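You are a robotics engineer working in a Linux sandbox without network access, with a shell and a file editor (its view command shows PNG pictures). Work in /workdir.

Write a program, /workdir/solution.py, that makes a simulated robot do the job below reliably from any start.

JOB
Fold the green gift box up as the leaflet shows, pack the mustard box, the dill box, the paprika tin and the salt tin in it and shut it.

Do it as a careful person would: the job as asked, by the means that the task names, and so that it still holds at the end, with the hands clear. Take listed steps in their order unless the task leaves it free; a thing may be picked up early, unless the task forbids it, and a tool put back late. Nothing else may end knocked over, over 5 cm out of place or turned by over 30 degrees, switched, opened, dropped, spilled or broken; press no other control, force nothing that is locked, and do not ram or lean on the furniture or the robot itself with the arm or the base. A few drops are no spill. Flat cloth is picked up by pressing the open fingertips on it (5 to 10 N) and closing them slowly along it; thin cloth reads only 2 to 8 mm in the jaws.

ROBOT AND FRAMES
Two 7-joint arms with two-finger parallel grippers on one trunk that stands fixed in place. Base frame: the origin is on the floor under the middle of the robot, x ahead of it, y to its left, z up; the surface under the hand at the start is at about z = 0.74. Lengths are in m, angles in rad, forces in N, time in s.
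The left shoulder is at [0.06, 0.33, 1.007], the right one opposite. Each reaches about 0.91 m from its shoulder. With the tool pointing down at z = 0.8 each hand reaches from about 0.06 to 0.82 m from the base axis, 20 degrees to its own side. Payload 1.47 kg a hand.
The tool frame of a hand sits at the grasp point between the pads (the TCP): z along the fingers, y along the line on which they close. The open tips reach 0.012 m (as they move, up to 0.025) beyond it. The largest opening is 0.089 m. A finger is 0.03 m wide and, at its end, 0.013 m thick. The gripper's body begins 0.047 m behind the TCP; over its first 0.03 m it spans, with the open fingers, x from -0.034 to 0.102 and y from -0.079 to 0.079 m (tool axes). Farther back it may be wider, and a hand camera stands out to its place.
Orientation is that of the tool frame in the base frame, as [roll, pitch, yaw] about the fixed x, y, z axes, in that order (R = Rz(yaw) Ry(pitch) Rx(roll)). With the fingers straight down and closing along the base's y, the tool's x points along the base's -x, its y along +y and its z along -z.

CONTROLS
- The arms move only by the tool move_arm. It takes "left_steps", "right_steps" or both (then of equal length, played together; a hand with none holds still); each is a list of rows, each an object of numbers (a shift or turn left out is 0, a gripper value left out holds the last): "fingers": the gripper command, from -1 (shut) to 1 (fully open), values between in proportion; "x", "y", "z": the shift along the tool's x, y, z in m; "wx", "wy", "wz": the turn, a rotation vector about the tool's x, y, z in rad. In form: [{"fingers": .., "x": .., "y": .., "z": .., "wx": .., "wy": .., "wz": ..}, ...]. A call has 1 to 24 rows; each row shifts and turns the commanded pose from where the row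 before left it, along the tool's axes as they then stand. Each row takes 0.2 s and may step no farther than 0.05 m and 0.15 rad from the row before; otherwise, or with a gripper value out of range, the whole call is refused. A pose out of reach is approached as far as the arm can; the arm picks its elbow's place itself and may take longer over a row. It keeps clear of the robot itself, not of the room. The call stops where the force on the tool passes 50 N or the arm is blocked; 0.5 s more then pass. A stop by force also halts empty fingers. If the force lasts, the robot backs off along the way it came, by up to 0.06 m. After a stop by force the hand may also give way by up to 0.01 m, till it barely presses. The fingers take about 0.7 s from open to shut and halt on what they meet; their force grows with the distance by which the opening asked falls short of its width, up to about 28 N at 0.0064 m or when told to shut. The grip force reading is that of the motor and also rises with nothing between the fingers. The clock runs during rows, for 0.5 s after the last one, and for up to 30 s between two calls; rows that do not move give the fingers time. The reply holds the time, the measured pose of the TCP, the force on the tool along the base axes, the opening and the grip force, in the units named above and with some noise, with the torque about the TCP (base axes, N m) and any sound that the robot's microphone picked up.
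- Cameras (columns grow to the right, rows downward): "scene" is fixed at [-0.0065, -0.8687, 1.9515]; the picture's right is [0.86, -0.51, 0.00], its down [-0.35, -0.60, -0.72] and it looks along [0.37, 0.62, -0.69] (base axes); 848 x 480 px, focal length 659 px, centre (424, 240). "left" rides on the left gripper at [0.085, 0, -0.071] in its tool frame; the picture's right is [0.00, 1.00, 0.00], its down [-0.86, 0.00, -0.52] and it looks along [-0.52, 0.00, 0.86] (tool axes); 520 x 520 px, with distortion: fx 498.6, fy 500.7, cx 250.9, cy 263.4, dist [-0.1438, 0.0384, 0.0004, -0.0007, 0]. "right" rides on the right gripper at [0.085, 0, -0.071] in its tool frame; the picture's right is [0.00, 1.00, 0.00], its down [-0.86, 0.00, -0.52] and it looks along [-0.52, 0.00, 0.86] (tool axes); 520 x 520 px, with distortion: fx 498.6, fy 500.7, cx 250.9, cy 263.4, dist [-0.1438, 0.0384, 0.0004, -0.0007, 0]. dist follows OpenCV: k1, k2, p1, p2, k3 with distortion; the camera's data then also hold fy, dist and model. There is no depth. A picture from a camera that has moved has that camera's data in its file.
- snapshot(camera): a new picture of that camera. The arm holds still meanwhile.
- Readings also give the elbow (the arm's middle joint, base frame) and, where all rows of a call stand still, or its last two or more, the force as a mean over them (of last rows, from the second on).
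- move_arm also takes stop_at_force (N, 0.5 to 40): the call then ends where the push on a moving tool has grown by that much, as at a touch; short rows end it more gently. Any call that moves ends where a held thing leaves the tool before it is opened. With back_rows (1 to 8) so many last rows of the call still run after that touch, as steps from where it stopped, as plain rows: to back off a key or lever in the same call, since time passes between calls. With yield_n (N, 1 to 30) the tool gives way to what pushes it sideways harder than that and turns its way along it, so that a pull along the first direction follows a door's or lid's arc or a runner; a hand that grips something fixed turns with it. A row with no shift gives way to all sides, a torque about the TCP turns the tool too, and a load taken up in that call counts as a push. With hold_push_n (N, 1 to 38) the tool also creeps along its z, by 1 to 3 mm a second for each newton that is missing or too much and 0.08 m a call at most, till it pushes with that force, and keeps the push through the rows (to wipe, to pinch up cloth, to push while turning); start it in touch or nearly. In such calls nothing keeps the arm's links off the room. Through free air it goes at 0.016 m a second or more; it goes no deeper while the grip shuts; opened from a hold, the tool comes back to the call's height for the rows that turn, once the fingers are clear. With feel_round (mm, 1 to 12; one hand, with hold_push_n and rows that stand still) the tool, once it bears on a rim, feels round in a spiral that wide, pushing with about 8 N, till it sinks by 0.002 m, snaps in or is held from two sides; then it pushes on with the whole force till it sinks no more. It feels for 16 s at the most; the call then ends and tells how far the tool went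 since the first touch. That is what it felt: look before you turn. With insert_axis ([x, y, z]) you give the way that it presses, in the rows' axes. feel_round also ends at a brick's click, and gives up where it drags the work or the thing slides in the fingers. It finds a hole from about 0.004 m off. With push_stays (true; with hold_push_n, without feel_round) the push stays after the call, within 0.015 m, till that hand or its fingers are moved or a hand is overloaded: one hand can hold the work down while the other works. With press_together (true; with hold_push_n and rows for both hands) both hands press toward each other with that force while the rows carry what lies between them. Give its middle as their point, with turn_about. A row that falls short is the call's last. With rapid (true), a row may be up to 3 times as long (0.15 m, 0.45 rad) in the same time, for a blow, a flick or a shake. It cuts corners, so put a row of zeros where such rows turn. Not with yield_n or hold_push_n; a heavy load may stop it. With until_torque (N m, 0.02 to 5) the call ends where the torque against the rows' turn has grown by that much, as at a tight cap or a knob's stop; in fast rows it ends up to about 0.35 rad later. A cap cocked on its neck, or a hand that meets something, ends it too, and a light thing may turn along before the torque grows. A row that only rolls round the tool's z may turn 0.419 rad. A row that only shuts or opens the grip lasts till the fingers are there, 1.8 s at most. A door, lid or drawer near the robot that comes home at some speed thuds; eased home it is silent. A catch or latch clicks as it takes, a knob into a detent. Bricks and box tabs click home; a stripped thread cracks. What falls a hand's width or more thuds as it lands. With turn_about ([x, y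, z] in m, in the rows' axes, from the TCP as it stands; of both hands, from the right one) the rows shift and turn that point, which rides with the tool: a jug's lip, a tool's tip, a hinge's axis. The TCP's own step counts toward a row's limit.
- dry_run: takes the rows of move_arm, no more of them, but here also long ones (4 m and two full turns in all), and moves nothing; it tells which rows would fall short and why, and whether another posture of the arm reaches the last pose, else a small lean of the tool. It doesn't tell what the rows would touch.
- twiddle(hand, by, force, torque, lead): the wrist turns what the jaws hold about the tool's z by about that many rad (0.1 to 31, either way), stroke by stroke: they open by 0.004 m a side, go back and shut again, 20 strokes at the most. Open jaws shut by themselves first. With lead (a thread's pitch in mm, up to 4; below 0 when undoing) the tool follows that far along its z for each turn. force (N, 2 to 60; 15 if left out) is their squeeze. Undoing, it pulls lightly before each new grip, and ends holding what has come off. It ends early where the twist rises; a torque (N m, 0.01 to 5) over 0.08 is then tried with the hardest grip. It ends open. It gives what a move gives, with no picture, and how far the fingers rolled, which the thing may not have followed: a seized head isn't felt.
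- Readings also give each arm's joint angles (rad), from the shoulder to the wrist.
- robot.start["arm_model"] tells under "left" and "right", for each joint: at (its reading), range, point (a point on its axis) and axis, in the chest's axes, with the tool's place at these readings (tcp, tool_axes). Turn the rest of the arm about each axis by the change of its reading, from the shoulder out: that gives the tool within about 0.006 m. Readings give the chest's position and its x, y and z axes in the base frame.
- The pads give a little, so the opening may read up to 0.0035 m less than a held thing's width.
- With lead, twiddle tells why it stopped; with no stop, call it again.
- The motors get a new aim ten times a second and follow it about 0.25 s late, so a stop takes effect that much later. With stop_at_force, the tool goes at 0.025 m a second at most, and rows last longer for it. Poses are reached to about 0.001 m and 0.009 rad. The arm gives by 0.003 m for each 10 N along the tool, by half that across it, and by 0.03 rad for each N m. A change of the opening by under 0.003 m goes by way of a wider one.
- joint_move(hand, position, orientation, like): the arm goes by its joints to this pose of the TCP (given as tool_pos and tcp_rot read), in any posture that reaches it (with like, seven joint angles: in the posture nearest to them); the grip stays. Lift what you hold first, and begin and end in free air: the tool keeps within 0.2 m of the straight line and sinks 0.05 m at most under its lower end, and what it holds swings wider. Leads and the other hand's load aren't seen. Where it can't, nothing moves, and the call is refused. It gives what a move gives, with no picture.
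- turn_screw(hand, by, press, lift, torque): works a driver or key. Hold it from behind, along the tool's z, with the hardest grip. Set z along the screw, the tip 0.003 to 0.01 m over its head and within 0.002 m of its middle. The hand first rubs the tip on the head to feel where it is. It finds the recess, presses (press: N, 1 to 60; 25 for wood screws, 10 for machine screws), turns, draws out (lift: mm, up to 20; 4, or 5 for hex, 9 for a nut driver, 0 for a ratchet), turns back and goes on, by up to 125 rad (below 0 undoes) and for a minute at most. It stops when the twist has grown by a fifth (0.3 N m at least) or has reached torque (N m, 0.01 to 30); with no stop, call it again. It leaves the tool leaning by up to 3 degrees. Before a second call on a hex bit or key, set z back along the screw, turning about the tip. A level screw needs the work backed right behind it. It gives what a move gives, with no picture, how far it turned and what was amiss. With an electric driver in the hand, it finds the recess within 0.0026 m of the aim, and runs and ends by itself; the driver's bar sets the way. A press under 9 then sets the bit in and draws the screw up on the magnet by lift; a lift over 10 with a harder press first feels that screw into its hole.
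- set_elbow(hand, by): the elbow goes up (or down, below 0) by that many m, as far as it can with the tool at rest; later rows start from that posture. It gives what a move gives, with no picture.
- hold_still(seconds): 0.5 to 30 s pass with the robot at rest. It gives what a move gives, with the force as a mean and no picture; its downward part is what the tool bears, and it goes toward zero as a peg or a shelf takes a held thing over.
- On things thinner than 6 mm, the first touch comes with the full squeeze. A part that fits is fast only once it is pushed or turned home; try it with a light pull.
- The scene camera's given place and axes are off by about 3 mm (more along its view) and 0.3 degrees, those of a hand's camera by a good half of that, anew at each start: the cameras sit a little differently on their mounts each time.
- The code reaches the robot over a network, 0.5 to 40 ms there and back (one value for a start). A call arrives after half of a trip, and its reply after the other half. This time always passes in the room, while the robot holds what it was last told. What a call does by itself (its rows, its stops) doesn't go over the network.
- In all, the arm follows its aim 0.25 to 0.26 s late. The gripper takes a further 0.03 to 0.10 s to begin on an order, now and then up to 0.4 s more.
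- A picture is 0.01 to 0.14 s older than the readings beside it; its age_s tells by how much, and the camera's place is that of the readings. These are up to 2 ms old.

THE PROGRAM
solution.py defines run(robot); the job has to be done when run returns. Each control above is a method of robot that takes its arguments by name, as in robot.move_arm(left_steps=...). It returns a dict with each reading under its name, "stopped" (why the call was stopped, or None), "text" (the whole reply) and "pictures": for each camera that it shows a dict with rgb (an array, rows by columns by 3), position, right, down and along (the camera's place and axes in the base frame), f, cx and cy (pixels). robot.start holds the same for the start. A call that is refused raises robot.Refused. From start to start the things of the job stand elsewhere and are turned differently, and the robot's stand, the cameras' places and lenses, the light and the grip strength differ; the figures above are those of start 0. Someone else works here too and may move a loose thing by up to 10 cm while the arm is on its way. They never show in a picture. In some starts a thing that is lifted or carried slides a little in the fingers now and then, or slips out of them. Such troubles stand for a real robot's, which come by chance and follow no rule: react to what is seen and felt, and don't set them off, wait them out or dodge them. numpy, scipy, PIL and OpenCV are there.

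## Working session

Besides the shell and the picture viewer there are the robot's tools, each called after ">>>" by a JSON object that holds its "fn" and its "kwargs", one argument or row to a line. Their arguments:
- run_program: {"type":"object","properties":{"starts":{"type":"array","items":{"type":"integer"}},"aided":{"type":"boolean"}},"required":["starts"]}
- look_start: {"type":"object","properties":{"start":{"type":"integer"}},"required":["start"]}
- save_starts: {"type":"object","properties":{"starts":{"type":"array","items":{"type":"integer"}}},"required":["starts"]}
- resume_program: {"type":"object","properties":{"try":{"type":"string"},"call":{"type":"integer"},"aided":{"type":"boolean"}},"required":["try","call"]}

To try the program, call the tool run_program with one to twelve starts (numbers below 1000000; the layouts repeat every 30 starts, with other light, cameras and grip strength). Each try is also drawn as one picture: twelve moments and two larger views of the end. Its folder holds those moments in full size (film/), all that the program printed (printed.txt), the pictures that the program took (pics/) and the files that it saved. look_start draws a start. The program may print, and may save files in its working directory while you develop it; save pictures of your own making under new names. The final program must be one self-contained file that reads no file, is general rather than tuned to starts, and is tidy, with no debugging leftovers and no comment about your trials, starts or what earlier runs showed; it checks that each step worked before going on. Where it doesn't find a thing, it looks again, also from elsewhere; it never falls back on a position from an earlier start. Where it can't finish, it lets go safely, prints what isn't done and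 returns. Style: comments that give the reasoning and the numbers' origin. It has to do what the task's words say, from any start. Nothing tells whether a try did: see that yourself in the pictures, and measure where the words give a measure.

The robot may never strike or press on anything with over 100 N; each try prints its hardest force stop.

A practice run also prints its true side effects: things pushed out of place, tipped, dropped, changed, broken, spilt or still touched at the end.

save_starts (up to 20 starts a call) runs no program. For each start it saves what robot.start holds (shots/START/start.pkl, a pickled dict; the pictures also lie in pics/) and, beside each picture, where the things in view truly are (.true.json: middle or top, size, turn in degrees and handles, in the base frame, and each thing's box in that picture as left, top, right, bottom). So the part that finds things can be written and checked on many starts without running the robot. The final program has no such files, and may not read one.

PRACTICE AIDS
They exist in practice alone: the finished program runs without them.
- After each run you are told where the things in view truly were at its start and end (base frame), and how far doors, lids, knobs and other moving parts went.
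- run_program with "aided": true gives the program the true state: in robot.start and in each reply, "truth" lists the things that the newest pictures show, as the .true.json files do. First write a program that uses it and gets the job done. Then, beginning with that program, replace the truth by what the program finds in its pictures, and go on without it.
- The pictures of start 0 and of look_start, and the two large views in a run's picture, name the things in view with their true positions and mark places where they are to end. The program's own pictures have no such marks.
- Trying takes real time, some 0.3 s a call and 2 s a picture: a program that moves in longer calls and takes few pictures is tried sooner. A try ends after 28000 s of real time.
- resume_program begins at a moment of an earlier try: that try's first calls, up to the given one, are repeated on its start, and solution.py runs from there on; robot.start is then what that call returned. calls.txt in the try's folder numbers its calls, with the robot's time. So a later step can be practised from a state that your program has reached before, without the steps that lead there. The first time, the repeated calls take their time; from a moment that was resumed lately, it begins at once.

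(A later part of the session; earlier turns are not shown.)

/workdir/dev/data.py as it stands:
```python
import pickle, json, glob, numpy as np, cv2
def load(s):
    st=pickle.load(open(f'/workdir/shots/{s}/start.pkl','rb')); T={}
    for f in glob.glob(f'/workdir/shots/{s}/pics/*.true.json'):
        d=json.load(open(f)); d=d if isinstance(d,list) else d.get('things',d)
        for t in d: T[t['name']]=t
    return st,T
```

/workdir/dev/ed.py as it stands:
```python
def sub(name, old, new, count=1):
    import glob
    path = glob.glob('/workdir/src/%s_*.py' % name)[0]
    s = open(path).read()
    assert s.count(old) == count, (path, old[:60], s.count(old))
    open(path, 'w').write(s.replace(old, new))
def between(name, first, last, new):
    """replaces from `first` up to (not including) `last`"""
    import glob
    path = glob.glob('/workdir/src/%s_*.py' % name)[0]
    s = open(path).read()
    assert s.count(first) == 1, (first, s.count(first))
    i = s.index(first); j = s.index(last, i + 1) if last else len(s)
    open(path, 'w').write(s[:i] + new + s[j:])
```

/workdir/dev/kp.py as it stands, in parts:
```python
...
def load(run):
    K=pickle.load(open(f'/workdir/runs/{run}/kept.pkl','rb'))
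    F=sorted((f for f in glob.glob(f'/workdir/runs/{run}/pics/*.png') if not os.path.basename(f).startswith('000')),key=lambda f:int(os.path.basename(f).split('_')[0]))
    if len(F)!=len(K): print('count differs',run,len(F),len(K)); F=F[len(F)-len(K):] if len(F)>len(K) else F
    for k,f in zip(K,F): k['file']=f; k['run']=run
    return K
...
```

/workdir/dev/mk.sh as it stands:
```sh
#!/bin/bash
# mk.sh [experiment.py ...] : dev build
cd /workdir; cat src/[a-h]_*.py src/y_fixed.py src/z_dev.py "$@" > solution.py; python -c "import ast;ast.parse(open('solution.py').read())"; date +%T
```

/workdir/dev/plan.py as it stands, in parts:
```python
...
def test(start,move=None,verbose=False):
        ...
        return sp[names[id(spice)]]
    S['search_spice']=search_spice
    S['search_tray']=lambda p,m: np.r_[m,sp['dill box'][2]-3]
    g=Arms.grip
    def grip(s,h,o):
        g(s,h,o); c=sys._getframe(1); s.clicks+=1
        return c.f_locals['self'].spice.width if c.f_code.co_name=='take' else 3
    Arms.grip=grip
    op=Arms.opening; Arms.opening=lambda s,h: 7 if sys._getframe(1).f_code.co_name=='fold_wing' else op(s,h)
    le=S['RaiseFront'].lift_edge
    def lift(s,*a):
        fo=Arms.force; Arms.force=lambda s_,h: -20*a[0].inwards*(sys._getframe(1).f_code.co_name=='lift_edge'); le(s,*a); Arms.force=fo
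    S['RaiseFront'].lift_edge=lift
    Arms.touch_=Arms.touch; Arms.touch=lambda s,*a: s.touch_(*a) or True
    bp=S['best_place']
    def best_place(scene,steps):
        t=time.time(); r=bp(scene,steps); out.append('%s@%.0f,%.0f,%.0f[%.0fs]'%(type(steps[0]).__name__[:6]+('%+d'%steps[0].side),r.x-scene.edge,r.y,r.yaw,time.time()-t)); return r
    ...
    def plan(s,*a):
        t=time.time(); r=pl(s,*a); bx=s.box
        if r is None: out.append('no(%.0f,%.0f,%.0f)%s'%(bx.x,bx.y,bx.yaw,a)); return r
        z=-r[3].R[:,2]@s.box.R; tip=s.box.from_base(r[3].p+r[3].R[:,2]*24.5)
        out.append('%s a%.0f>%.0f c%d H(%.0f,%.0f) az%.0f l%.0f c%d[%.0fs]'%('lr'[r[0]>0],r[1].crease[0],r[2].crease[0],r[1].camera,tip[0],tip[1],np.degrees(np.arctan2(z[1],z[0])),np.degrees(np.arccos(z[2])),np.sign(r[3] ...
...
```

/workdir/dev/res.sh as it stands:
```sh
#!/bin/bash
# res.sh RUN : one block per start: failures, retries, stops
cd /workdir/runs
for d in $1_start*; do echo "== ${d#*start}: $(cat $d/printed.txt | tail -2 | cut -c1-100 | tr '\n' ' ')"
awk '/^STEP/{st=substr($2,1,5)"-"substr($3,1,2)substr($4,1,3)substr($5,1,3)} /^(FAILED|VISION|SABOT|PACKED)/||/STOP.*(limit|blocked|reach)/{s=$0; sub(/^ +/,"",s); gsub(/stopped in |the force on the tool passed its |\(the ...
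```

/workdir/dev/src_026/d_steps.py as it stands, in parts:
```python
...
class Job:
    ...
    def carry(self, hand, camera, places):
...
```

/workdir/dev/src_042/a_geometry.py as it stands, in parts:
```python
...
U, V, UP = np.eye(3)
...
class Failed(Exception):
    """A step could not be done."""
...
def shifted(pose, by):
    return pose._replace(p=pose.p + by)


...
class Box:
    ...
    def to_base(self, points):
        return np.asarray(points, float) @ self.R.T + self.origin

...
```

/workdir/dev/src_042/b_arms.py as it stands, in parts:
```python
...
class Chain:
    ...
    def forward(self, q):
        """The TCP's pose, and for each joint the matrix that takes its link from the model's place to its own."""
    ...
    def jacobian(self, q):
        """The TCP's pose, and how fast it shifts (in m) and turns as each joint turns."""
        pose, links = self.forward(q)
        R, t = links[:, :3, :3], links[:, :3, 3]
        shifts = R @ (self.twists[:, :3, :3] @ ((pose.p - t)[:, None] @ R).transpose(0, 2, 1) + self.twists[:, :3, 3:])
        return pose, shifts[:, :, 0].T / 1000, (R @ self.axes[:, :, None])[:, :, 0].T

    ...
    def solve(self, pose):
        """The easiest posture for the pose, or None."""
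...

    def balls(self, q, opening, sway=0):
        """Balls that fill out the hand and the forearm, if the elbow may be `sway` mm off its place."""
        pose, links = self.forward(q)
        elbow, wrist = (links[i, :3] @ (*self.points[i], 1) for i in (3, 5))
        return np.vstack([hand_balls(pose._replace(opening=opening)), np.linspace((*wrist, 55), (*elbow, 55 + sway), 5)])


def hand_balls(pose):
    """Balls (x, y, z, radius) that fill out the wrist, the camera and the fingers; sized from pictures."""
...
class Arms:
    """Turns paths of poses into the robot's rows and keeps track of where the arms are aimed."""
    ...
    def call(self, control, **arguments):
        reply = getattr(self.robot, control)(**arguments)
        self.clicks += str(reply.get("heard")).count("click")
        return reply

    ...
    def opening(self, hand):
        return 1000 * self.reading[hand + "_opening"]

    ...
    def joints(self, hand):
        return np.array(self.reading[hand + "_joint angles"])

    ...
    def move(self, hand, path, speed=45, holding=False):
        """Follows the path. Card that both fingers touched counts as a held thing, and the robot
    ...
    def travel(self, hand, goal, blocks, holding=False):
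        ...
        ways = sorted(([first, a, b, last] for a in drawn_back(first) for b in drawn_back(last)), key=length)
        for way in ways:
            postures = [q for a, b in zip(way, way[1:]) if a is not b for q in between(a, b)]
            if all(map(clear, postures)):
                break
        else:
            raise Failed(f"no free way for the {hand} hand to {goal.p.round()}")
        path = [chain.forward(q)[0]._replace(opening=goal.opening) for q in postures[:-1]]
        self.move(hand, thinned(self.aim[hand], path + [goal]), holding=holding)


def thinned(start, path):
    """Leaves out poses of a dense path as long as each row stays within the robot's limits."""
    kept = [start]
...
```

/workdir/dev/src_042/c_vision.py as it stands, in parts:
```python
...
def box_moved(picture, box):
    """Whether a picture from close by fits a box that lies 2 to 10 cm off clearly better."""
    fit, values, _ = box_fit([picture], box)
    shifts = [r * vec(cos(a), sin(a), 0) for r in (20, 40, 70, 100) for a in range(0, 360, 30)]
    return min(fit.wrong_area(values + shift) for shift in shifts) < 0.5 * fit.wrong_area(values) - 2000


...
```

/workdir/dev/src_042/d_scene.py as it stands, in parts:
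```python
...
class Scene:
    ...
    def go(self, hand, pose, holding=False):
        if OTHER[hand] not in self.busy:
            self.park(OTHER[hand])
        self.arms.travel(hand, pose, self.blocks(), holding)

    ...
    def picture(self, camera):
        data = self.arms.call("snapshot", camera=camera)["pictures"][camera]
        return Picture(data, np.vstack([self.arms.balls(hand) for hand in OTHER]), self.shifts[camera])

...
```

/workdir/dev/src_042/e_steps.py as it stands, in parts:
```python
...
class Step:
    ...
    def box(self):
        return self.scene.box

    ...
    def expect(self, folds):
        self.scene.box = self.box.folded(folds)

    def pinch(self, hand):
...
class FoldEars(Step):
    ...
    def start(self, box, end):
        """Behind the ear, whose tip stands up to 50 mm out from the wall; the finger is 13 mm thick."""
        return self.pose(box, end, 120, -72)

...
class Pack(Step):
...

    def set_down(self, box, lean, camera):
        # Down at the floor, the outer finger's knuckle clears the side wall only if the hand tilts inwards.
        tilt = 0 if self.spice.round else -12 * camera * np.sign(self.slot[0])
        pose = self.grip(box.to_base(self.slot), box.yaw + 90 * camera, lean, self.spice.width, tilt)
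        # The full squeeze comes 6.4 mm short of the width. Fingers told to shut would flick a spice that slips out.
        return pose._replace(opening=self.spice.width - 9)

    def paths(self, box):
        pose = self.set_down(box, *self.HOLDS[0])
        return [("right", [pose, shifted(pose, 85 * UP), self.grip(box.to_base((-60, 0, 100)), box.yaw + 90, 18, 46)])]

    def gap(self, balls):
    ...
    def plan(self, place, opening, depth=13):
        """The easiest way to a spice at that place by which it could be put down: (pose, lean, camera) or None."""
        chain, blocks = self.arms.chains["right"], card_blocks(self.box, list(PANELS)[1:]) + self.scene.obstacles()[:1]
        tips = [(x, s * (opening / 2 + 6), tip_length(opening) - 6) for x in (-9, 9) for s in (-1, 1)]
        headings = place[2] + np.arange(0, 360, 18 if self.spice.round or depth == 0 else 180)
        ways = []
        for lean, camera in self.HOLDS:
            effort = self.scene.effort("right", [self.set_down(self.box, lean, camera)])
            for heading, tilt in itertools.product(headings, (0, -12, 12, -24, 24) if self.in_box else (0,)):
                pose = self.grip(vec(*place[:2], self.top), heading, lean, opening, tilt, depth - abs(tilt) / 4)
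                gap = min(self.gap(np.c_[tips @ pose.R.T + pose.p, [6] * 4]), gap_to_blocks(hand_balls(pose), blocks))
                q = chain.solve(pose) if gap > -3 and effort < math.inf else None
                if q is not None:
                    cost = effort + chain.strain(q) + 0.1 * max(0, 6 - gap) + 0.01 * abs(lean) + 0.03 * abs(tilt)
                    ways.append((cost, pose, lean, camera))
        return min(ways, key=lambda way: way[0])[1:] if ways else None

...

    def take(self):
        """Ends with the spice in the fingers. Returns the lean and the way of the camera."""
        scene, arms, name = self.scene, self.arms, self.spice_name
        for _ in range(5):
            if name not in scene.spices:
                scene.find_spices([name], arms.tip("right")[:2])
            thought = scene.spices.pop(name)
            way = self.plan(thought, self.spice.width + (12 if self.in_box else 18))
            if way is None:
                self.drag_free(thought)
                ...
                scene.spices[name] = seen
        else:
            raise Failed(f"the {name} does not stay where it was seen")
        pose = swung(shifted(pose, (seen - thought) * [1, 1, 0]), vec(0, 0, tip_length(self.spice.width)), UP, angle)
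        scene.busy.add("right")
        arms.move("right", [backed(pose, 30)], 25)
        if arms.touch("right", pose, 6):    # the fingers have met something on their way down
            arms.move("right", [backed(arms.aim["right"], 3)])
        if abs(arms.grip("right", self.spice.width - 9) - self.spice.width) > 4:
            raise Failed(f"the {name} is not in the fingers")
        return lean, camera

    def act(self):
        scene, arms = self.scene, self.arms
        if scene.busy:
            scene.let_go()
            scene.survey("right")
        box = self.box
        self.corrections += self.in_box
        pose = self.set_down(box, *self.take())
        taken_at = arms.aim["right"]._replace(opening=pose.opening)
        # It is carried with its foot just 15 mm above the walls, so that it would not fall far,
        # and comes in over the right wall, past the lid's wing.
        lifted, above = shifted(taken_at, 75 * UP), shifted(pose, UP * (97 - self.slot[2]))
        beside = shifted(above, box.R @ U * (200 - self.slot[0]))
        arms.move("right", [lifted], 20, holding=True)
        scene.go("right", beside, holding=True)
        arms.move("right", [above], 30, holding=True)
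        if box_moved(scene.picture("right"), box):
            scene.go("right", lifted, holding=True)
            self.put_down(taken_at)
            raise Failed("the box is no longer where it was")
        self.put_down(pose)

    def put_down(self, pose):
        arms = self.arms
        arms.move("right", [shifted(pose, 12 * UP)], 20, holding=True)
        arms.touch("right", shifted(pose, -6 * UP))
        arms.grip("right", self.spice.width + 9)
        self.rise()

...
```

>>> {"fn": "run_program", "kwargs": {
  "starts": [19,13]
}}

```text
start 19: the program ran to its end; ended at 258 s after 117 calls; force stops 0; side effects: none; picture: runs/045_start19/film.png
truly, at the start (base frame, m): green gift box middle [0.498, 0.256, 0.741], turned -104.0 degrees; mustard box middle [0.616, -0.198, 0.753], turned -45.0 degrees; green gift box inside top [0.502, 0.255, 0.743], turned -104.0 degrees; dill box middle [0.639, -0.338, 0.753], turned -45.0 degrees; paprika tin middle [0.696, -0.288, 0.753], turned -54.0 degrees; salt tin middle [0.559, -0.249, 0.753], turned -54.0 degrees; green gift box right outer wall middle [0.467, 0.131, 0.741], turned to -0.0 degrees (shut 90.0, open 0.0); green gift box right front ear middle [0.386, 0.161, 0.741], turned to -0.0 degrees (shut 90.0, open 0.0); green gift box front wall middle [0.414, 0.277, 0.741], turned to 0.0 degrees (shut 90.0, open 0.0); green gift box right wall top middle [0.458, 0.098, 0.741], turned to 0.0 degrees (shut 90.0, open 0.0); green gift box right back ear middle [0.552, 0.119, 0.741], turned to 0.0 degrees (shut 90.0, open 0.0); green gift box back wall middle [0.583, 0.235, 0.741], turned to -0.0 degrees (shut 90.0, open 0.0); green gift box right inner wall middle [0.45,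 0.066, 0.741], turned to 0.0 degrees (shut 90.0, open 0.0); seasoning tray middle [0.628, -0.268, 0.746], turned -48.0 degrees; green gift box left outer wall middle [0.53, 0.381, 0.741], turned to -0.0 degrees (shut 90.0, open 0.0); green gift box left front ear middle [0.444, 0.393, 0.741], turned to -0.0 degrees (shut 90.0, open 0.0)
truly, at the end (base frame, m): green gift box middle [0.477, 0.122, 0.741], turned -1.0 degrees; mustard box middle [0.616, -0.198, 0.753], turned -45.0 degrees; green gift box inside top [0.477, 0.126, 0.743], turned -1.0 degrees; dill box middle [0.639, -0.338, 0.753], turned -45.0 degrees; paprika tin middle [0.696, -0.288, 0.753], turned -54.0 degrees; salt tin middle [0.559, -0.249, 0.753], turned -54.0 degrees; green gift box tuck flap middle [0.478, 0.247, 0.919], turned to 0.3 degrees (shut 90.0, open 0.0); green gift box left lid wing middle [0.368, 0.206, 0.85], turned to 0.2 degrees (shut 90.0, open 0.0); green gift box lid middle [0.478, 0.205, 0.849], turned to -33.6 degrees (shut 90.0, open 0.0); green gift box left back ear middle [0.364, 0.196, 0.771], turned to -42.9 degrees (shut 90.0, open 0.0); green gift box right lid wing middle [0.587, 0.204, 0.85], turned to 0.9 degrees (shut 90.0, open 0.0); green gift box back wall middle [0.477, 0.177, 0.772], turned to 92.3 degrees (shut 90.0, open 0.0); red napkin middle [0.566, -0.696, 0.762]; green gift box right back ear middle [0.591, 0.193, 0.771], turned to -42.9 degrees (shut 90.0, open 0.0); seasoning tray middle [0.628, -0.268, 0.746], turned -48.0 degrees; green gift box left outer wall middle [0.348, 0.124, 0.741], turned to -1.7 degrees (shut 90.0, open 0.0)
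truly, parts that move: green gift box right outer wall turns from 90 (shut) to 0 (open) degrees: -0 at the start, -0 to 0.5 on the way, 0.4 at the end; green gift box right front ear turns from 90 (shut) to 0 (open) degrees: -0 at the start, -45.9 to -0 on the way, -22.7 at the end; green gift box front wall turns from 90 (shut) to 0 (open) degrees: 0 at the start, 0 to 151.2 on the way, 86.6 at the end; green gift box right wall top turns from 90 (shut) to 0 (open) degrees: 0 at the start, 0 to 0 on the way, -0 at the end; green gift box right back ear turns from 90 (shut) to 0 (open) degrees: 0 at the start, -77.5 to 0.2 on the way, -42.9 at the end; green gift box back wall turns from 90 (shut) to 0 (open) degrees: -0 at the start, -0 to 162.1 on the way, 92.3 at the end; green gift box right inner wall turns from 90 (shut) to 0 (open) degrees: 0 at the start, 0 to 0 on the way, -0 at the end; green gift box left outer wall turns from 90 (shut) to 0 (open) degrees: -0 at the start, -2.8 to 0.8 on the way, -1.7 at the end
Stopped, as enough. Not done: fold in the left ears, fold in the right ears, lift the right side wall, roll the right side wall over the ears, lift the left side wall, roll the left side wall over the ears, pack the mustard box, pack the dill box, pack the paprika tin, pack the salt tin, bend the lid's wings and tuck flap, shut the lid.

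start 13: the program ran to its end; ended at 267 s after 117 calls; force stops 0; side effects: none; picture: runs/045_start13/film.png
truly, at the start (base frame, m): green gift box middle [0.576, 0.347, 0.741], turned -111.0 degrees; mustard box middle [0.523, -0.257, 0.753], turned 98.0 degrees; green gift box inside top [0.579, 0.345, 0.743], turned -111.0 degrees; dill box middle [0.59, -0.132, 0.753], turned 98.0 degrees; paprika tin middle [0.514, -0.138, 0.753], turned 89.0 degrees; salt tin middle [0.599, -0.251, 0.753], turned 89.0 degrees; seasoning tray middle [0.557, -0.195, 0.746], turned 95.0 degrees; green gift box right front ear middle [0.453, 0.264, 0.741], turned to -0.0 degrees (shut 90.0, open 0.0); green gift box right inner wall middle [0.507, 0.163, 0.741], turned to 0.0 degrees (shut 90.0, open 0.0); green gift box right wall top middle [0.518, 0.194, 0.741], turned to 0.0 degrees (shut 90.0, open 0.0); green gift box right outer wall middle [0.53, 0.226, 0.741], turned to -0.0 degrees (shut 90.0, open 0.0); green gift box right back ear middle [0.614, 0.204, 0.741], turned to 0.0 degrees (shut 90.0, open 0.0); green gift box front wall middle [0.494, 0.377, 0.741], turned to 0.0 degrees (shut 90.0, open 0.0); green gift box back wall middle [0.657, 0.316, 0.741], turned to -0.0 degrees (shut 90.0, open 0.0); green gift box right lid wing middle [0.699, 0.183, 0.741], turned to 0.0 degrees (shut 90.0, open 0.0); green gift box left front ear middle [0.537, 0.489, 0.741], turned to -0.0 degrees (shut 90.0, open 0.0)
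truly, at the end (base frame, m): green gift box middle [0.483, 0.124, 0.741], turned 0.0 degrees; mustard box middle [0.523, -0.257, 0.753], turned 98.0 degrees; green gift box inside top [0.483, 0.128, 0.743], turned 0.0 degrees; dill box middle [0.59, -0.132, 0.753], turned 98.0 degrees; paprika tin middle [0.514, -0.138, 0.753], turned 89.0 degrees; salt tin middle [0.599, -0.251, 0.753], turned 89.0 degrees; green gift box tuck flap middle [0.483, 0.246, 0.92], turned to 0.1 degrees (shut 90.0, open 0.0); green gift box left lid wing middle [0.374, 0.205, 0.85], turned to 0.1 degrees (shut 90.0, open 0.0); green gift box lid middle [0.483, 0.205, 0.85], turned to -33.2 degrees (shut 90.0, open 0.0); green gift box left back ear middle [0.371, 0.196, 0.771], turned to -43.9 degrees (shut 90.0, open 0.0); green gift box right lid wing middle [0.593, 0.205, 0.85], turned to 0.1 degrees (shut 90.0, open 0.0); green gift box back wall middle [0.483, 0.179, 0.772], turned to 92.9 degrees (shut 90.0, open 0.0); red napkin middle [0.566, -0.647, 0.762]; green gift box right back ear middle [0.596, 0.196, 0.771], turned to -43.9 degrees (shut 90.0, open 0.0); seasoning tray middle [0.557, -0.195, 0.746], turned 95.0 degrees; green gift box left outer wall middle [0.354, 0.124, 0.741], turned to -0.5 degrees (shut 90.0, open 0.0)
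truly, parts that move: green gift box right front ear turns from 90 (shut) to 0 (open) degrees: -0 at the start, -49.8 to -0 on the way, -24.9 at the end; green gift box right inner wall turns from 90 (shut) to 0 (open) degrees: 0 at the start, 0 to 0 on the way, -0 at the end; green gift box right wall top turns from 90 (shut) to 0 (open) degrees: 0 at the start, 0 to 0 on the way, -0 at the end; green gift box right outer wall turns from 90 (shut) to 0 (open) degrees: -0 at the start, -0 to 0.5 on the way, 0.4 at the end; green gift box right back ear turns from 90 (shut) to 0 (open) degrees: 0 at the start, -78.5 to 0.1 on the way, -43.9 at the end; green gift box front wall turns from 90 (shut) to 0 (open) degrees: 0 at the start, 0 to 152 on the way, 87.3 at the end; green gift box back wall turns from 90 (shut) to 0 (open) degrees: -0 at the start, -0 to 162.4 on the way, 92.9 at the end; green gift box right lid wing turns from 90 (shut) to 0 (open) degrees: 0 at the start, 0 to 0.1 on the way, 0.1 at the end
Stopped, as enough. Not done: fold in the left ears, fold in the right ears, lift the right side wall, roll the right side wall over the ears, lift the left side wall, roll the left side wall over the ears, pack the mustard box, pack the dill box, pack the paprika tin, pack the salt tin, bend the lid's wings and tuck flap, shut the lid.
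```

```bash
cd /workdir; cat > dev/t_elbow.py <<'EOF'
import sys,pickle,numpy as np,glob
from scipy.spatial.transform import Rotation as Rot
S={}
for f in sorted(glob.glob('/workdir/src/[a-b]_*.py')): exec(open(f).read(),S)
np.set_printoptions(precision=2,suppress=True,linewidth=200)
d=sys.argv[1]; lim=float(sys.argv[2]) if len(sys.argv)>2 else 90
st=pickle.load(open(f'/workdir/shots/{int(d.split("start")[1])%30}/start.pkl','rb'))
ch={h:S['Chain'](st['arm_model'][h],st['chest position'],st['chest axes']) for h in('left','right')}
for l in open(d+'/elbows.txt'):
    n,step,via,h,(e,q,p,r),_=eval(l)
    c=ch[h]; pose=S['Pose'](np.array(p)*1000,Rot.from_euler('xyz',r).as_matrix())
    q0=c.solve(pose); 
    e0=c.forward(q0)[1][3,:3]@(*c.points[3],1) if q0 is not None else np.zeros(3)
    dev=np.linalg.norm(e0-np.array(e)*1000)
    if dev>lim: print(n,(step or '')[:14],via[:14],h[0],(np.array(e)*1000).round(),'plan',e0.round(),np.array(q))
EOF
python dev/t_elbow.py runs/045_start19; echo; python dev/t_elbow.py runs/045_start13
```

```text
4  move<travel r [  -8. -464. 1264.] plan [ -17. -321. 1294.] [ 0.88 -0.65 -0.73  2.18 -0.42  1.41 -1.1 ]
5  move<travel r [ -45. -413. 1276.] plan [ -22. -302. 1291.] [ 0.44 -0.6  -0.59  2.27 -0.33  1.4  -0.01]
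9  move<travel l [   3.  464. 1268.] plan [ -32.  346. 1289.] [ 0.94 -0.64 -0.64  2.4  -0.62  0.79  0.46]
11  move<travel l [ -44.  479. 1241.] plan [ -25.  301. 1291.] [ 0.75 -0.77 -0.78  2.25 -0.51  1.5   0.18]
22 raise the fron move<travel l [  47.  426. 1285.] plan [  21.  341. 1302.] [ 1.04 -0.43 -0.83  2.79 -0.48  0.72  0.39]
43 raise the fron move<travel l [ -35.  478. 1249.] plan [ -76.  350. 1271.] [ 0.84 -0.78 -0.52  2.42 -0.59  0.93  0.45]
45 lift the back  move<travel l [ 113.  456. 1273.] plan [  89.  325. 1303.] [ 1.58 -0.47 -1.41  2.45 -0.62  0.87 -1.24]
47 lift the back  move<reach l [ 149.  439. 1267.] plan [ 133.  319. 1295.] [ 1.89 -0.43 -1.78  2.49 -0.69  0.68 -1.2 ]
48 lift the back  move<grip l [ 149.  439. 1267.] plan [ 133.  319. 1295.] [ 1.89 -0.43 -1.78  2.49 -0.69  0.68 -1.2 ]
49 lift the back  move<slide_box l [ 232.  347. 1251.] plan [ 179.  259. 1270.] [ 2.79 -0.5  -2.23  2.16 -0.6   0.75  0.86]
50 lift the back  move<slide_box l [ 237.  347. 1245.] plan [ 183.  258. 1268.] [ 2.81 -0.51 -2.25  2.15 -0.59  0.75  0.94]
51 lift the back  move<grip l [ 237.  347. 1245.] plan [ 183.  258. 1268.] [ 2.81 -0.51 -2.25  2.14 -0.59  0.75  0.94]
52 lift the back  move<withdraw l [ 198.  357. 1267.] plan [ 150.  277. 1285.] [ 2.62 -0.4  -2.02  2.11 -0.46  0.9   0.86]
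53 lift the back  move<travel l [ -21.  512. 1229.] plan [ -88.  361. 1264.] [ 1.02 -0.88 -0.57  2.44 -0.7   1.03  0.54]
55 lift the back  move<travel l [ -39.  503. 1228.] plan [ -25.  300. 1291.] [ 0.86 -0.85 -0.83  2.25 -0.58  1.55  0.25]
60 lift the back  move<travel l [  91.  581. 1168.] plan [ 143.  353. 1292.] [ 1.48 -0.99 -1.6   2.26 -1.11  1.19 -1.07]
61 lift the back  move<reach l [ 102.  588. 1150.] plan [ 174.  361. 1280.] [ 1.54 -1.03 -1.74  2.28 -1.23  1.11 -1.02]
62 lift the back  move<find_edge l [ 108.  586. 1151.] plan [ 180.  362. 1277.] [ 1.56 -1.02 -1.76  2.27 -1.24  1.1  -0.93]
63 lift the back  touch<find_edg l [ 111.  586. 1147.] plan [ 185.  363. 1275.] [ 1.57 -1.03 -1.78  2.27 -1.25  1.09 -0.93]
64 lift the back  push<find_edge l [ 112.  584. 1150.] plan [ 184.  362. 1276.] [ 1.57 -1.03 -1.78  2.27 -1.25  1.09 -0.92]
65 lift the back  push<find_edge l [ 110.  589. 1149.] plan [ 184.  362. 1276.] [ 1.58 -1.03 -1.78  2.28 -1.25  1.09 -0.92]
66 lift the back  push<push l [ 156.  574. 1147.] plan [ 208.  364. 1263.] [ 1.76 -1.03 -1.81  2.07 -1.06  1.32 -1.  ]
67 lift the back  push<push l [ 117.  582. 1154.] plan [ 183.  360. 1276.] [ 1.6  -1.03 -1.77  2.27 -1.27  1.12 -1.05]
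68 lift the back  push<push l [  67.  625. 1044.] plan [ 215.  414. 1246.] [ 1.42 -1.41 -1.76  2.06 -0.84  1.19 -1.47]
69 lift the back  move<get_under l [  68.  628. 1025.] plan [ 228.  438. 1228.] [ 1.42 -1.47 -1.8   2.   -0.67  1.21 -1.61]
71 lift the back  move<grip l [  64.  630. 1025.] plan [ 227.  438. 1228.] [ 1.41 -1.47 -1.8   2.   -0.67  1.21 -1.61]
72 lift the back  move<withdraw l [  63.  626. 1048.] plan [ 210.  458. 1229.] [ 1.41 -1.4  -1.7   1.79 -0.56  1.44 -1.68]
77 lift the back  move<travel l [ -43.  392. 1278.] plan [ -22.  302. 1292.] [ 0.33 -0.56 -0.52  2.27 -0.27  1.38 -0.06]
115 crease the bac move<travel l [-192.  351. 1164.] plan [-138.  210. 1194.] [ 0.01 -1.18 -0.36  2.87  0.51  0.81 -0.65]

76 lift the back  move<travel l [ -46.  425. 1268.] plan [ -24.  301. 1291.] [ 0.5  -0.63 -0.63  2.27 -0.36  1.41  0.02]
81 lift the back  move<travel l [ 121.  444. 1275.] plan [ 144.  353. 1292.] [ 1.66 -0.36 -1.92  2.33 -0.5   0.75 -1.47]
82 lift the back  move<reach l [ 144.  472. 1256.] plan [ 177.  362. 1279.] [ 1.84 -0.47 -2.14  2.33 -0.68  0.66 -1.35]
83 lift the back  move<find_edge l [ 150.  475. 1255.] plan [ 181.  364. 1277.] [ 1.87 -0.48 -2.17  2.33 -0.69  0.64 -1.26]
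84 lift the back  touch<find_edg l [ 151.  474. 1251.] plan [ 186.  365. 1275.] [ 1.88 -0.5  -2.19  2.33 -0.71  0.64 -1.24]
85 lift the back  push<find_edge l [ 154.  473. 1251.] plan [ 184.  362. 1275.] [ 1.89 -0.49 -2.18  2.33 -0.71  0.64 -1.23]
86 lift the back  push<find_edge l [ 154.  473. 1251.] plan [ 184.  362. 1275.] [ 1.89 -0.49 -2.18  2.33 -0.71  0.64 -1.23]
87 lift the back  push<push l [ 180.  485. 1232.] plan [ 208.  365. 1263.] [ 2.02 -0.59 -2.2   2.12 -0.63  0.98 -1.26]
88 lift the back  push<push l [ 151.  479. 1247.] plan [ 184.  361. 1276.] [ 1.87 -0.52 -2.14  2.32 -0.79  0.68 -1.31]
89 lift the back  push<push l [ 102.  591. 1147.] plan [ 216.  415. 1246.] [ 1.55 -1.01 -1.97  2.1  -0.4   0.95 -1.77]
90 lift the back  move<get_under l [  96.  615. 1086.] plan [ 238.  448. 1214.] [ 1.52 -1.22 -1.99  1.99 -0.29  1.09 -1.89]
91 lift the back  move<act l [ 108.  573. 1171.] plan [ 124.  339. 1297.] [ 1.55 -0.99 -1.53  2.37 -0.05  0.79 -1.51]
92 lift the back  move<act l [  66.  596. 1136.] plan [ 184.  419. 1262.] [ 1.4  -1.08 -1.73  1.98 -0.15  1.28 -1.77]
115 crease the bac move<travel l [-195.  402. 1141.] plan [-137.  211. 1195.] [ 0.17 -1.25 -0.49  2.88  0.25  0.73 -0.46]
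```

```bash
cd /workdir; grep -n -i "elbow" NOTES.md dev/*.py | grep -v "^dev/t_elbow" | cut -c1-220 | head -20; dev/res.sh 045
```

```text
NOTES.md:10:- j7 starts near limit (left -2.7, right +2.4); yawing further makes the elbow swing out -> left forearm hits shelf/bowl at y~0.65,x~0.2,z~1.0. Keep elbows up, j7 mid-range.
dev/x_probe.py:6:    log('Q', out['left'].tolist(), out['right'].tolist(), spy.start['left_elbow'], spy.start['right_elbow'])
dev/z_dev_old.py:23:            if not re.match(r'(t|chest \w+|(left|right)_(tool_pos|tcp_rot|ft_force|wrist_torque|opening|gripper_force|joint angles|elbow|mean force)):', line) and line.strip():
== 13: Stopped, as enough. Not done: fold in the left ears, fold in the right ears, lift the right side wal 
   raise-thfrowal: STOP row 12 (right hand): the arm was blocked
   raise-thfrowal: FAILED the front wall's edge has slipped off the fingers
   creas-thbacwal: FAILED enough
== 19: Stopped, as enough. Not done: fold in the left ears, fold in the right ears, lift the right side wal 
   lift-thbacwal: STOP row 4 (left hand): the arm was blocked (forearm on something outside)
   lift-thbacwal: FAILED the left hand was row 4 (left hand): the arm was blocked (forearm on something outside)
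   creas-thbacwal: FAILED enough
```

```bash
cd /workdir; grep -n "STEP pack" runs/042_start19/log.txt; awk '/STEP pack the (mustard|dill)/{p=1} p' runs/042_start19/log.txt | grep -v "^   TEXT" | cut -c1-130 | grep -B14 -A12 -m1 FAILED; awk '/STEP pack the (mustard|dill)/{p=1} p' runs/042_start19/log.txt | grep "FAILED\|STEP\|PACKED"
```

```text
319:STEP pack the mustard box call 272 cpu51
STEP pack the mustard box call 272 cpu51
273 t583 move<withdraw:1603 r 67,-31,96 F 0,0,0 o0 H-1 box 0,0,1,0 
274 t585 move<travel:1604 l -258,-35,287 F 0,0,1 o89 H0 box 0,0,1,0 
275 t588 move<travel:1604 r 8,41,413 F 0,0,0 o89 H0 box 0,0,1,0 
276 snap right picture_<look_at 
SURVEY 478,198,-76 box 0,1,1,0 l=-42(-38) cpu0.6
277 t593 move<travel:1607 r 419,35,77 F 1,0,0 o60 H-0 box 0,1,1,0 
278 snap right picture_<take 
279 t595 move<take:1607 r 419,37,43 F 0,0,-1 o60 H-0 box 0,1,1,0 
280 t598 touch<take:1607 r 419,37,12 F 0,0,0 o60 H0 box 0,1,1,0 
281 t599 move<grip:1607 r 419,37,9 F 1,-1,0 o42 H1 box 0,1,1,0 
282 t602 move<act:1613 r 419,36,83 F 0,0,0 o42 H-0 box 0,1,1,0 m@418,35,87/0
FAILED the right hand cannot get to [531.   1. 847.]
283 t602 move<grip:0 r 419,36,88 F 0,1,0 o67 H-0 box 0,1,1,0 m@417,35,13/0
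284 t604 move<withdraw:0 r 420,36,188 F 0,0,0 o67 H0 box 0,1,1,0 
285 t608 move<travel:0 r 8,43,410 F 0,0,1 o89 H-1 box 0,1,1,0 
286 snap right picture_<look_at 
SURVEY 478,198,-76 box -1,1,1,0 l=-42(-38) cpu0.4
PACKED mustard box False False 418,30,13,-63,0
PACKED mustard box False False 417,35,13,-63,0
287 t615 move<travel:1607 r 593,-253,286 F 0,0,-2 o89 H-0 box -1,1,1,0 
288 t617 move<travel:1607 l -7,17,315 F -1,0,0 o89 H0 box -1,1,1,0 
289 snap left picture_<look_at 
290 t628 move<travel:1607 l -258,-34,287 F 0,0,-1 o89 H-1 box -1,1,1,0 
291 t631 move<travel:1607 r 419,9,314 F 0,0,0 o89 H-1 box -1,1,1,0 
STEP pack the mustard box call 272 cpu51
FAILED the right hand cannot get to [531.   1. 847.]
PACKED mustard box False False 418,30,13,-63,0
PACKED mustard box False False 417,35,13,-63,0
FAILED the right hand cannot get to [531.   1. 847.]
PACKED mustard box False False 418,32,13,-63,0
PACKED mustard box False False 417,37,13,-63,0
FAILED the right hand cannot get to [526.  -1. 850.]
PACKED mustard box False False 419,33,13,-60,0
PACKED mustard box False False 418,38,13,-60,0
FAILED the right hand cannot get to [526.  -1. 850.]
PACKED mustard box False False 418,33,13,-61,0
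PACKED mustard box False False 417,38,13,-61,0
FAILED the right hand cannot get to [526.  -0. 850.]
PACKED mustard box False False 419,34,13,-66,0
PACKED mustard box False False 418,39,13,-66,0
```

```bash
cd /workdir; grep -v "^   TEXT" runs/045_start13/log.txt | cut -c1-120 | grep -B4 -A14 -m1 "blocked"; cat > /tmp/g.py <<'EOF'
import sys,pickle,numpy as np,glob
S={}
for f in sorted(glob.glob('/workdir/src/[a-b]_*.py')): exec(open(f).read(),S)
for d in sys.argv[1:]:
  st=pickle.load(open(f'/workdir/shots/{int(d.split("start")[1])%30}/start.pkl','rb'))
  ch={h:S['Chain'](st['arm_model'][h],st['chest position'],st['chest axes']) for h in('left','right')}
  for l in open(d+'/elbows.txt'):
    n,step,via,h,(e,q,p,r),_=eval(l)
    if 'hold_down' in via:
        J=ch[h].jacobian(np.array(q))[1]; G=J@J.T+.26*np.eye(3); print(n,step,h,(G@[0,0,-30]).round(),np.linalg.norm(G@[0,0,-30]).round())
EOF
python /tmp/g.py runs/045_start13 runs/045_start19
```

```text
STEP raise the front wall call 19 cpu29
20 t69 move<travel:1228 r 88,35,55 F 0,0,0 o0 H0  
21 snap right picture_<reach 
22 t70 move<reach:1228 r 63,34,13 F 0,0,1 o0 H0  
   STOP stopped in row 12 (right hand): the arm was blocked; the commanded pose is now the measured one
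23 t73 push<hold_down:1228 r 63,34,11 F 1,0,2 o0 H-0  
24 t76 push<hold_down:1228 r 63,33,11 F 3,3,27 o0 H0  
25 t78 move<travel:1229 l 25,-141,62 F 0,0,0 o0 H27  
26 t79 move<reach:1229 l 26,-140,12 F 0,0,0 o0 H27  
27 t80 move<find_edge:1232 l 26,-140,5 F 0,0,0 o0 H26  
28 t81 touch<find_edge:1232 l 25,-141,0 F 1,0,0 o0 H26  
29 t83 push<find_edge:1232 l 25,-134,0 F 0,0,0 o0 H28  
30 t85 push<find_edge:1232 l 24,-132,0 F -2,-15,3 o0 H27  
31 t86 push<lift_edge:1233 l 24,-130,13 F -2,-9,-2 o0 H26  
32 t88 push<lift_edge:1233 l 25,-118,31 F 0,0,1 o0 H28  
FAILED the front wall's edge has slipped off the fingers
33 t90 move<withdraw:0 l 24,-117,131 F -1,0,0 o0 H27  
34 t91 move<withdraw:0 r 123,27,85 F 0,0,1 o0 H0  
35 t96 move<travel:0 r 805,92,275 F 0,0,0 o0 H0  
23 raise the front wall right [ -8.  -8. -35.] 37.0
24 raise the front wall right [ -8.  -8. -35.] 37.0
43 raise the front wall right [ -8.  -7. -33.] 35.0
80 lift the back wall right [ -7.  -7. -24.] 26.0
21 raise the front wall right [ -7.  -7. -27.] 28.0
59 lift the back wall right [ -7.  -7. -24.] 27.0
70 lift the back wall right [ -7.  -7. -25.] 27.0
81 lift the back wall right [ -7.  -7. -24.] 26.0
```

```bash
cd /workdir/dev; python - <<'EOF'
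from ed import *
sub('b','''    def balls(self, q, opening, sway=0):
        """Balls that fill out the hand and the forearm, if the elbow may be `sway` mm off its place."""
        pose, links = self.forward(q)
        elbow, wrist = (links[i, :3] @ (*self.points[i], 1) for i in (3, 5))
        return np.vstack([hand_balls(pose._replace(opening=opening)), np.linspace((*wrist, 55), (*elbow, 55 + sway), 5)])
''','''    def places(self, q):
        """The TCP's pose, the wrist and the elbow."""
        pose, links = self.forward(q)
        return pose, *(links[i, :3] @ (*self.points[i], 1) for i in (5, 3))

    def balls(self, q, opening, sway=0):
        """Balls that fill out the hand and the forearm, if the elbow may be `sway` mm off its place."""
        pose, wrist, elbow = self.places(q)
        return np.vstack([hand_balls(pose._replace(opening=opening)), np.linspace((*wrist, 55), (*elbow, 55 + sway), 5)])
''',1)
sub('b','''        self.move(hand, thinned(self.aim[hand], path + [goal]), holding=holding)
''','''        self.move(hand, thinned(self.aim[hand], path + [goal]), holding=holding)
        # Rows let the elbow sag outwards bit by bit, towards whatever stands beside the robot.
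        if np.linalg.norm(chain.places(self.joints(hand))[2] - chain.places(last)[2]) > 50:
            self.reading = self.call("set_elbow", hand=hand, by=0.2)
''',1)
sub('e','''    def set_down(self, box, lean, camera):
        # Down at the floor''','''    def carry(self, box, lean, camera):
        """The poses beside the box, above the slot and in it. The spice comes in over the right wall, past the
        lid's wing, with its foot just 15 mm above the walls, so that it would not fall far."""
        # Down at the floor''',1)
sub('e','''        return pose._replace(opening=self.spice.width - 9)

    def paths(self, box):
        pose = self.set_down(box, *self.HOLDS[0])
        return [("right", [pose, shifted(pose, 85 * UP), self.grip(box.to_base((-60, 0, 100)), box.yaw + 90, 18, 46)])]
''','''        pose = pose._replace(opening=self.spice.width - 9)
        above = shifted(pose, UP * (97 - self.slot[2]))
        return shifted(above, box.R @ U * (200 - self.slot[0])), above, pose

    def paths(self, box):
        return [("right", [*self.carry(box, *self.HOLDS[0]), self.grip(box.to_base((-60, 0, 100)), box.yaw + 90, 18, 46)])]
''',1)
sub('e','''[self.set_down(self.box, lean, camera)])''','''self.carry(self.box, lean, camera))''',1)
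between('e','''        box = self.box
        self.corrections += self.in_box''','''    def put_down(self, pose):''','''        self.corrections += self.in_box
        beside, above, pose = self.carry(self.box, *self.take())
        taken_at = arms.aim["right"]._replace(opening=pose.opening)
        lifted = shifted(taken_at, 75 * UP)
        try:
            arms.move("right", [lifted], 20, holding=True)
            scene.go("right", beside, holding=True)
            arms.move("right", [above], 30, holding=True)
            if box_moved(scene.picture("right"), self.box):
                raise Failed("the box is no longer where it was")
        except Failed:
            if self.is_held():      # it goes back where it came from
                scene.go("right", lifted, holding=True)
                self.put_down(taken_at)
            raise
        self.put_down(pose)

''')
sub('e','''        if abs(arms.grip("right", self.spice.width - 9) - self.spice.width) > 4:
            raise''','''        arms.grip("right", self.spice.width - 9)
        if not self.is_held():
            raise''',1)
sub('e','''    def take(self):
''','''    def is_held(self):
        return abs(self.arms.opening("right") - self.spice.width) <= 4

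    def take(self):
''',1)
EOF
cd ..; cat >> dev/fake.py <<'EOF'
    def set_elbow(s,hand,by): s.r['t']+=1; return dict(s.r,stopped=None,text='')
EOF
grep -n "set_down" dev/x_sab*.py src/*.py; sed -i 's/self.spice.width if c.f_code.co_name==.take./self.spice.width if c.f_code.co_name=="take"/' dev/plan.py; python - <<'EOF'
s=open('/workdir/dev/plan.py').read()
s=s.replace("    op=Arms.opening;","    S['Pack'].is_held=lambda s: True\n    op=Arms.opening;")
open('/workdir/dev/plan.py','w').write(s)
EOF
dev/mk.sh; SMOKE=1 OMP_NUM_THREADS=1 python dev/plan.py 19 2>&1 | cut -c1-600; cat dev/x_sab2.py
```

```text
23:25:13
  jump right [ 0.5 -0.2  1. ] [-1.4  0.4  1.1  0.   0.5 -0.1 -0.4]
  J7 right t0 [ 0.2 -0.2  0.   2.1  0.   1.2 -2.9]
  J7 left t211 [-0.5  0.5  0.   2.3  0.8  1.4 -2.9]
19 t785 cpu25 l a45>40 c1 H(65,29) az30 l40 c1[4s] LiftBa-1@95,140,0[3s] FoldEa-1@95,140,-105[3s] FoldEa+1@95,200,-75[4s] m18[0s] d0[0s] p18[1s] s-12[1s] BendLi+1@95,140,-90[0s] shut0 

_put, _plan, _take, _pdone = Pack.put_down, Pack.plan, Pack.take, Pack.done
SPOIL = {14: {'mustard box': ('fall', 156, 0, 0, 0), 'paprika tin': ('fall', 92, 0, 0, 0)},
         15: {'dill box': ('fall', 105, 0, 35, 0), 'salt tin': ('fall', 133, 0, 0, 0)},
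         17: {'mustard box': ('fall', 168, 0, 60, 0), 'dill box': ('fall', 67, 0, 0, 0)},
         8: {'dill box': ('fall', 92, 0, 0, 0)}}.get(START, {})
def put_(s, pose):
    k = SPOIL.get(s.spice_name)
    if k and k[0] in ('shift', 'fall'):
        del SPOIL[s.spice_name]; log('SABOTAGE', k)
        pose = swung(shifted(pose, s.box.R @ vec(k[1], k[2], 0)), vec(0, 0, tip_length(42)), UP, k[3])
        if k[0] == 'fall':
            s.arms.move('right', [shifted(pose, (k[4] or 97 - s.slot[2]) * UP)], 20, holding=True); s.arms.grip('right', s.spice.width + 5); raise Failed('sabotage')
    _put(s, pose)
def take_(s):
    r = _take(s); k = SPOIL.get(s.spice_name)
    if k and k[0] == 'drop':
        del SPOIL[s.spice_name]; log('SABOTAGE', k)
        p = shifted(s.arms.aim['right'], 75 * UP); s.arms.move('right', [p], 20, holding=True)
        s.arms.grip('right', 60); raise Failed('sabotage')
    return r
def pdone_(s):
    r = _pdone(s); T = s.arms.robot.truth.get(s.spice_name)
    log('PACKED', s.spice_name, r, s.in_box, I_([*s.box.from_base(1000 * np.array(T['centre'])), wrap(T.get('yaw', 0) - s.box.yaw - 90), T.get('tilt', 0)]) if T else ''); return r
Pack.put_down, Pack.take, Pack.done = put_, take_, pdone_
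```

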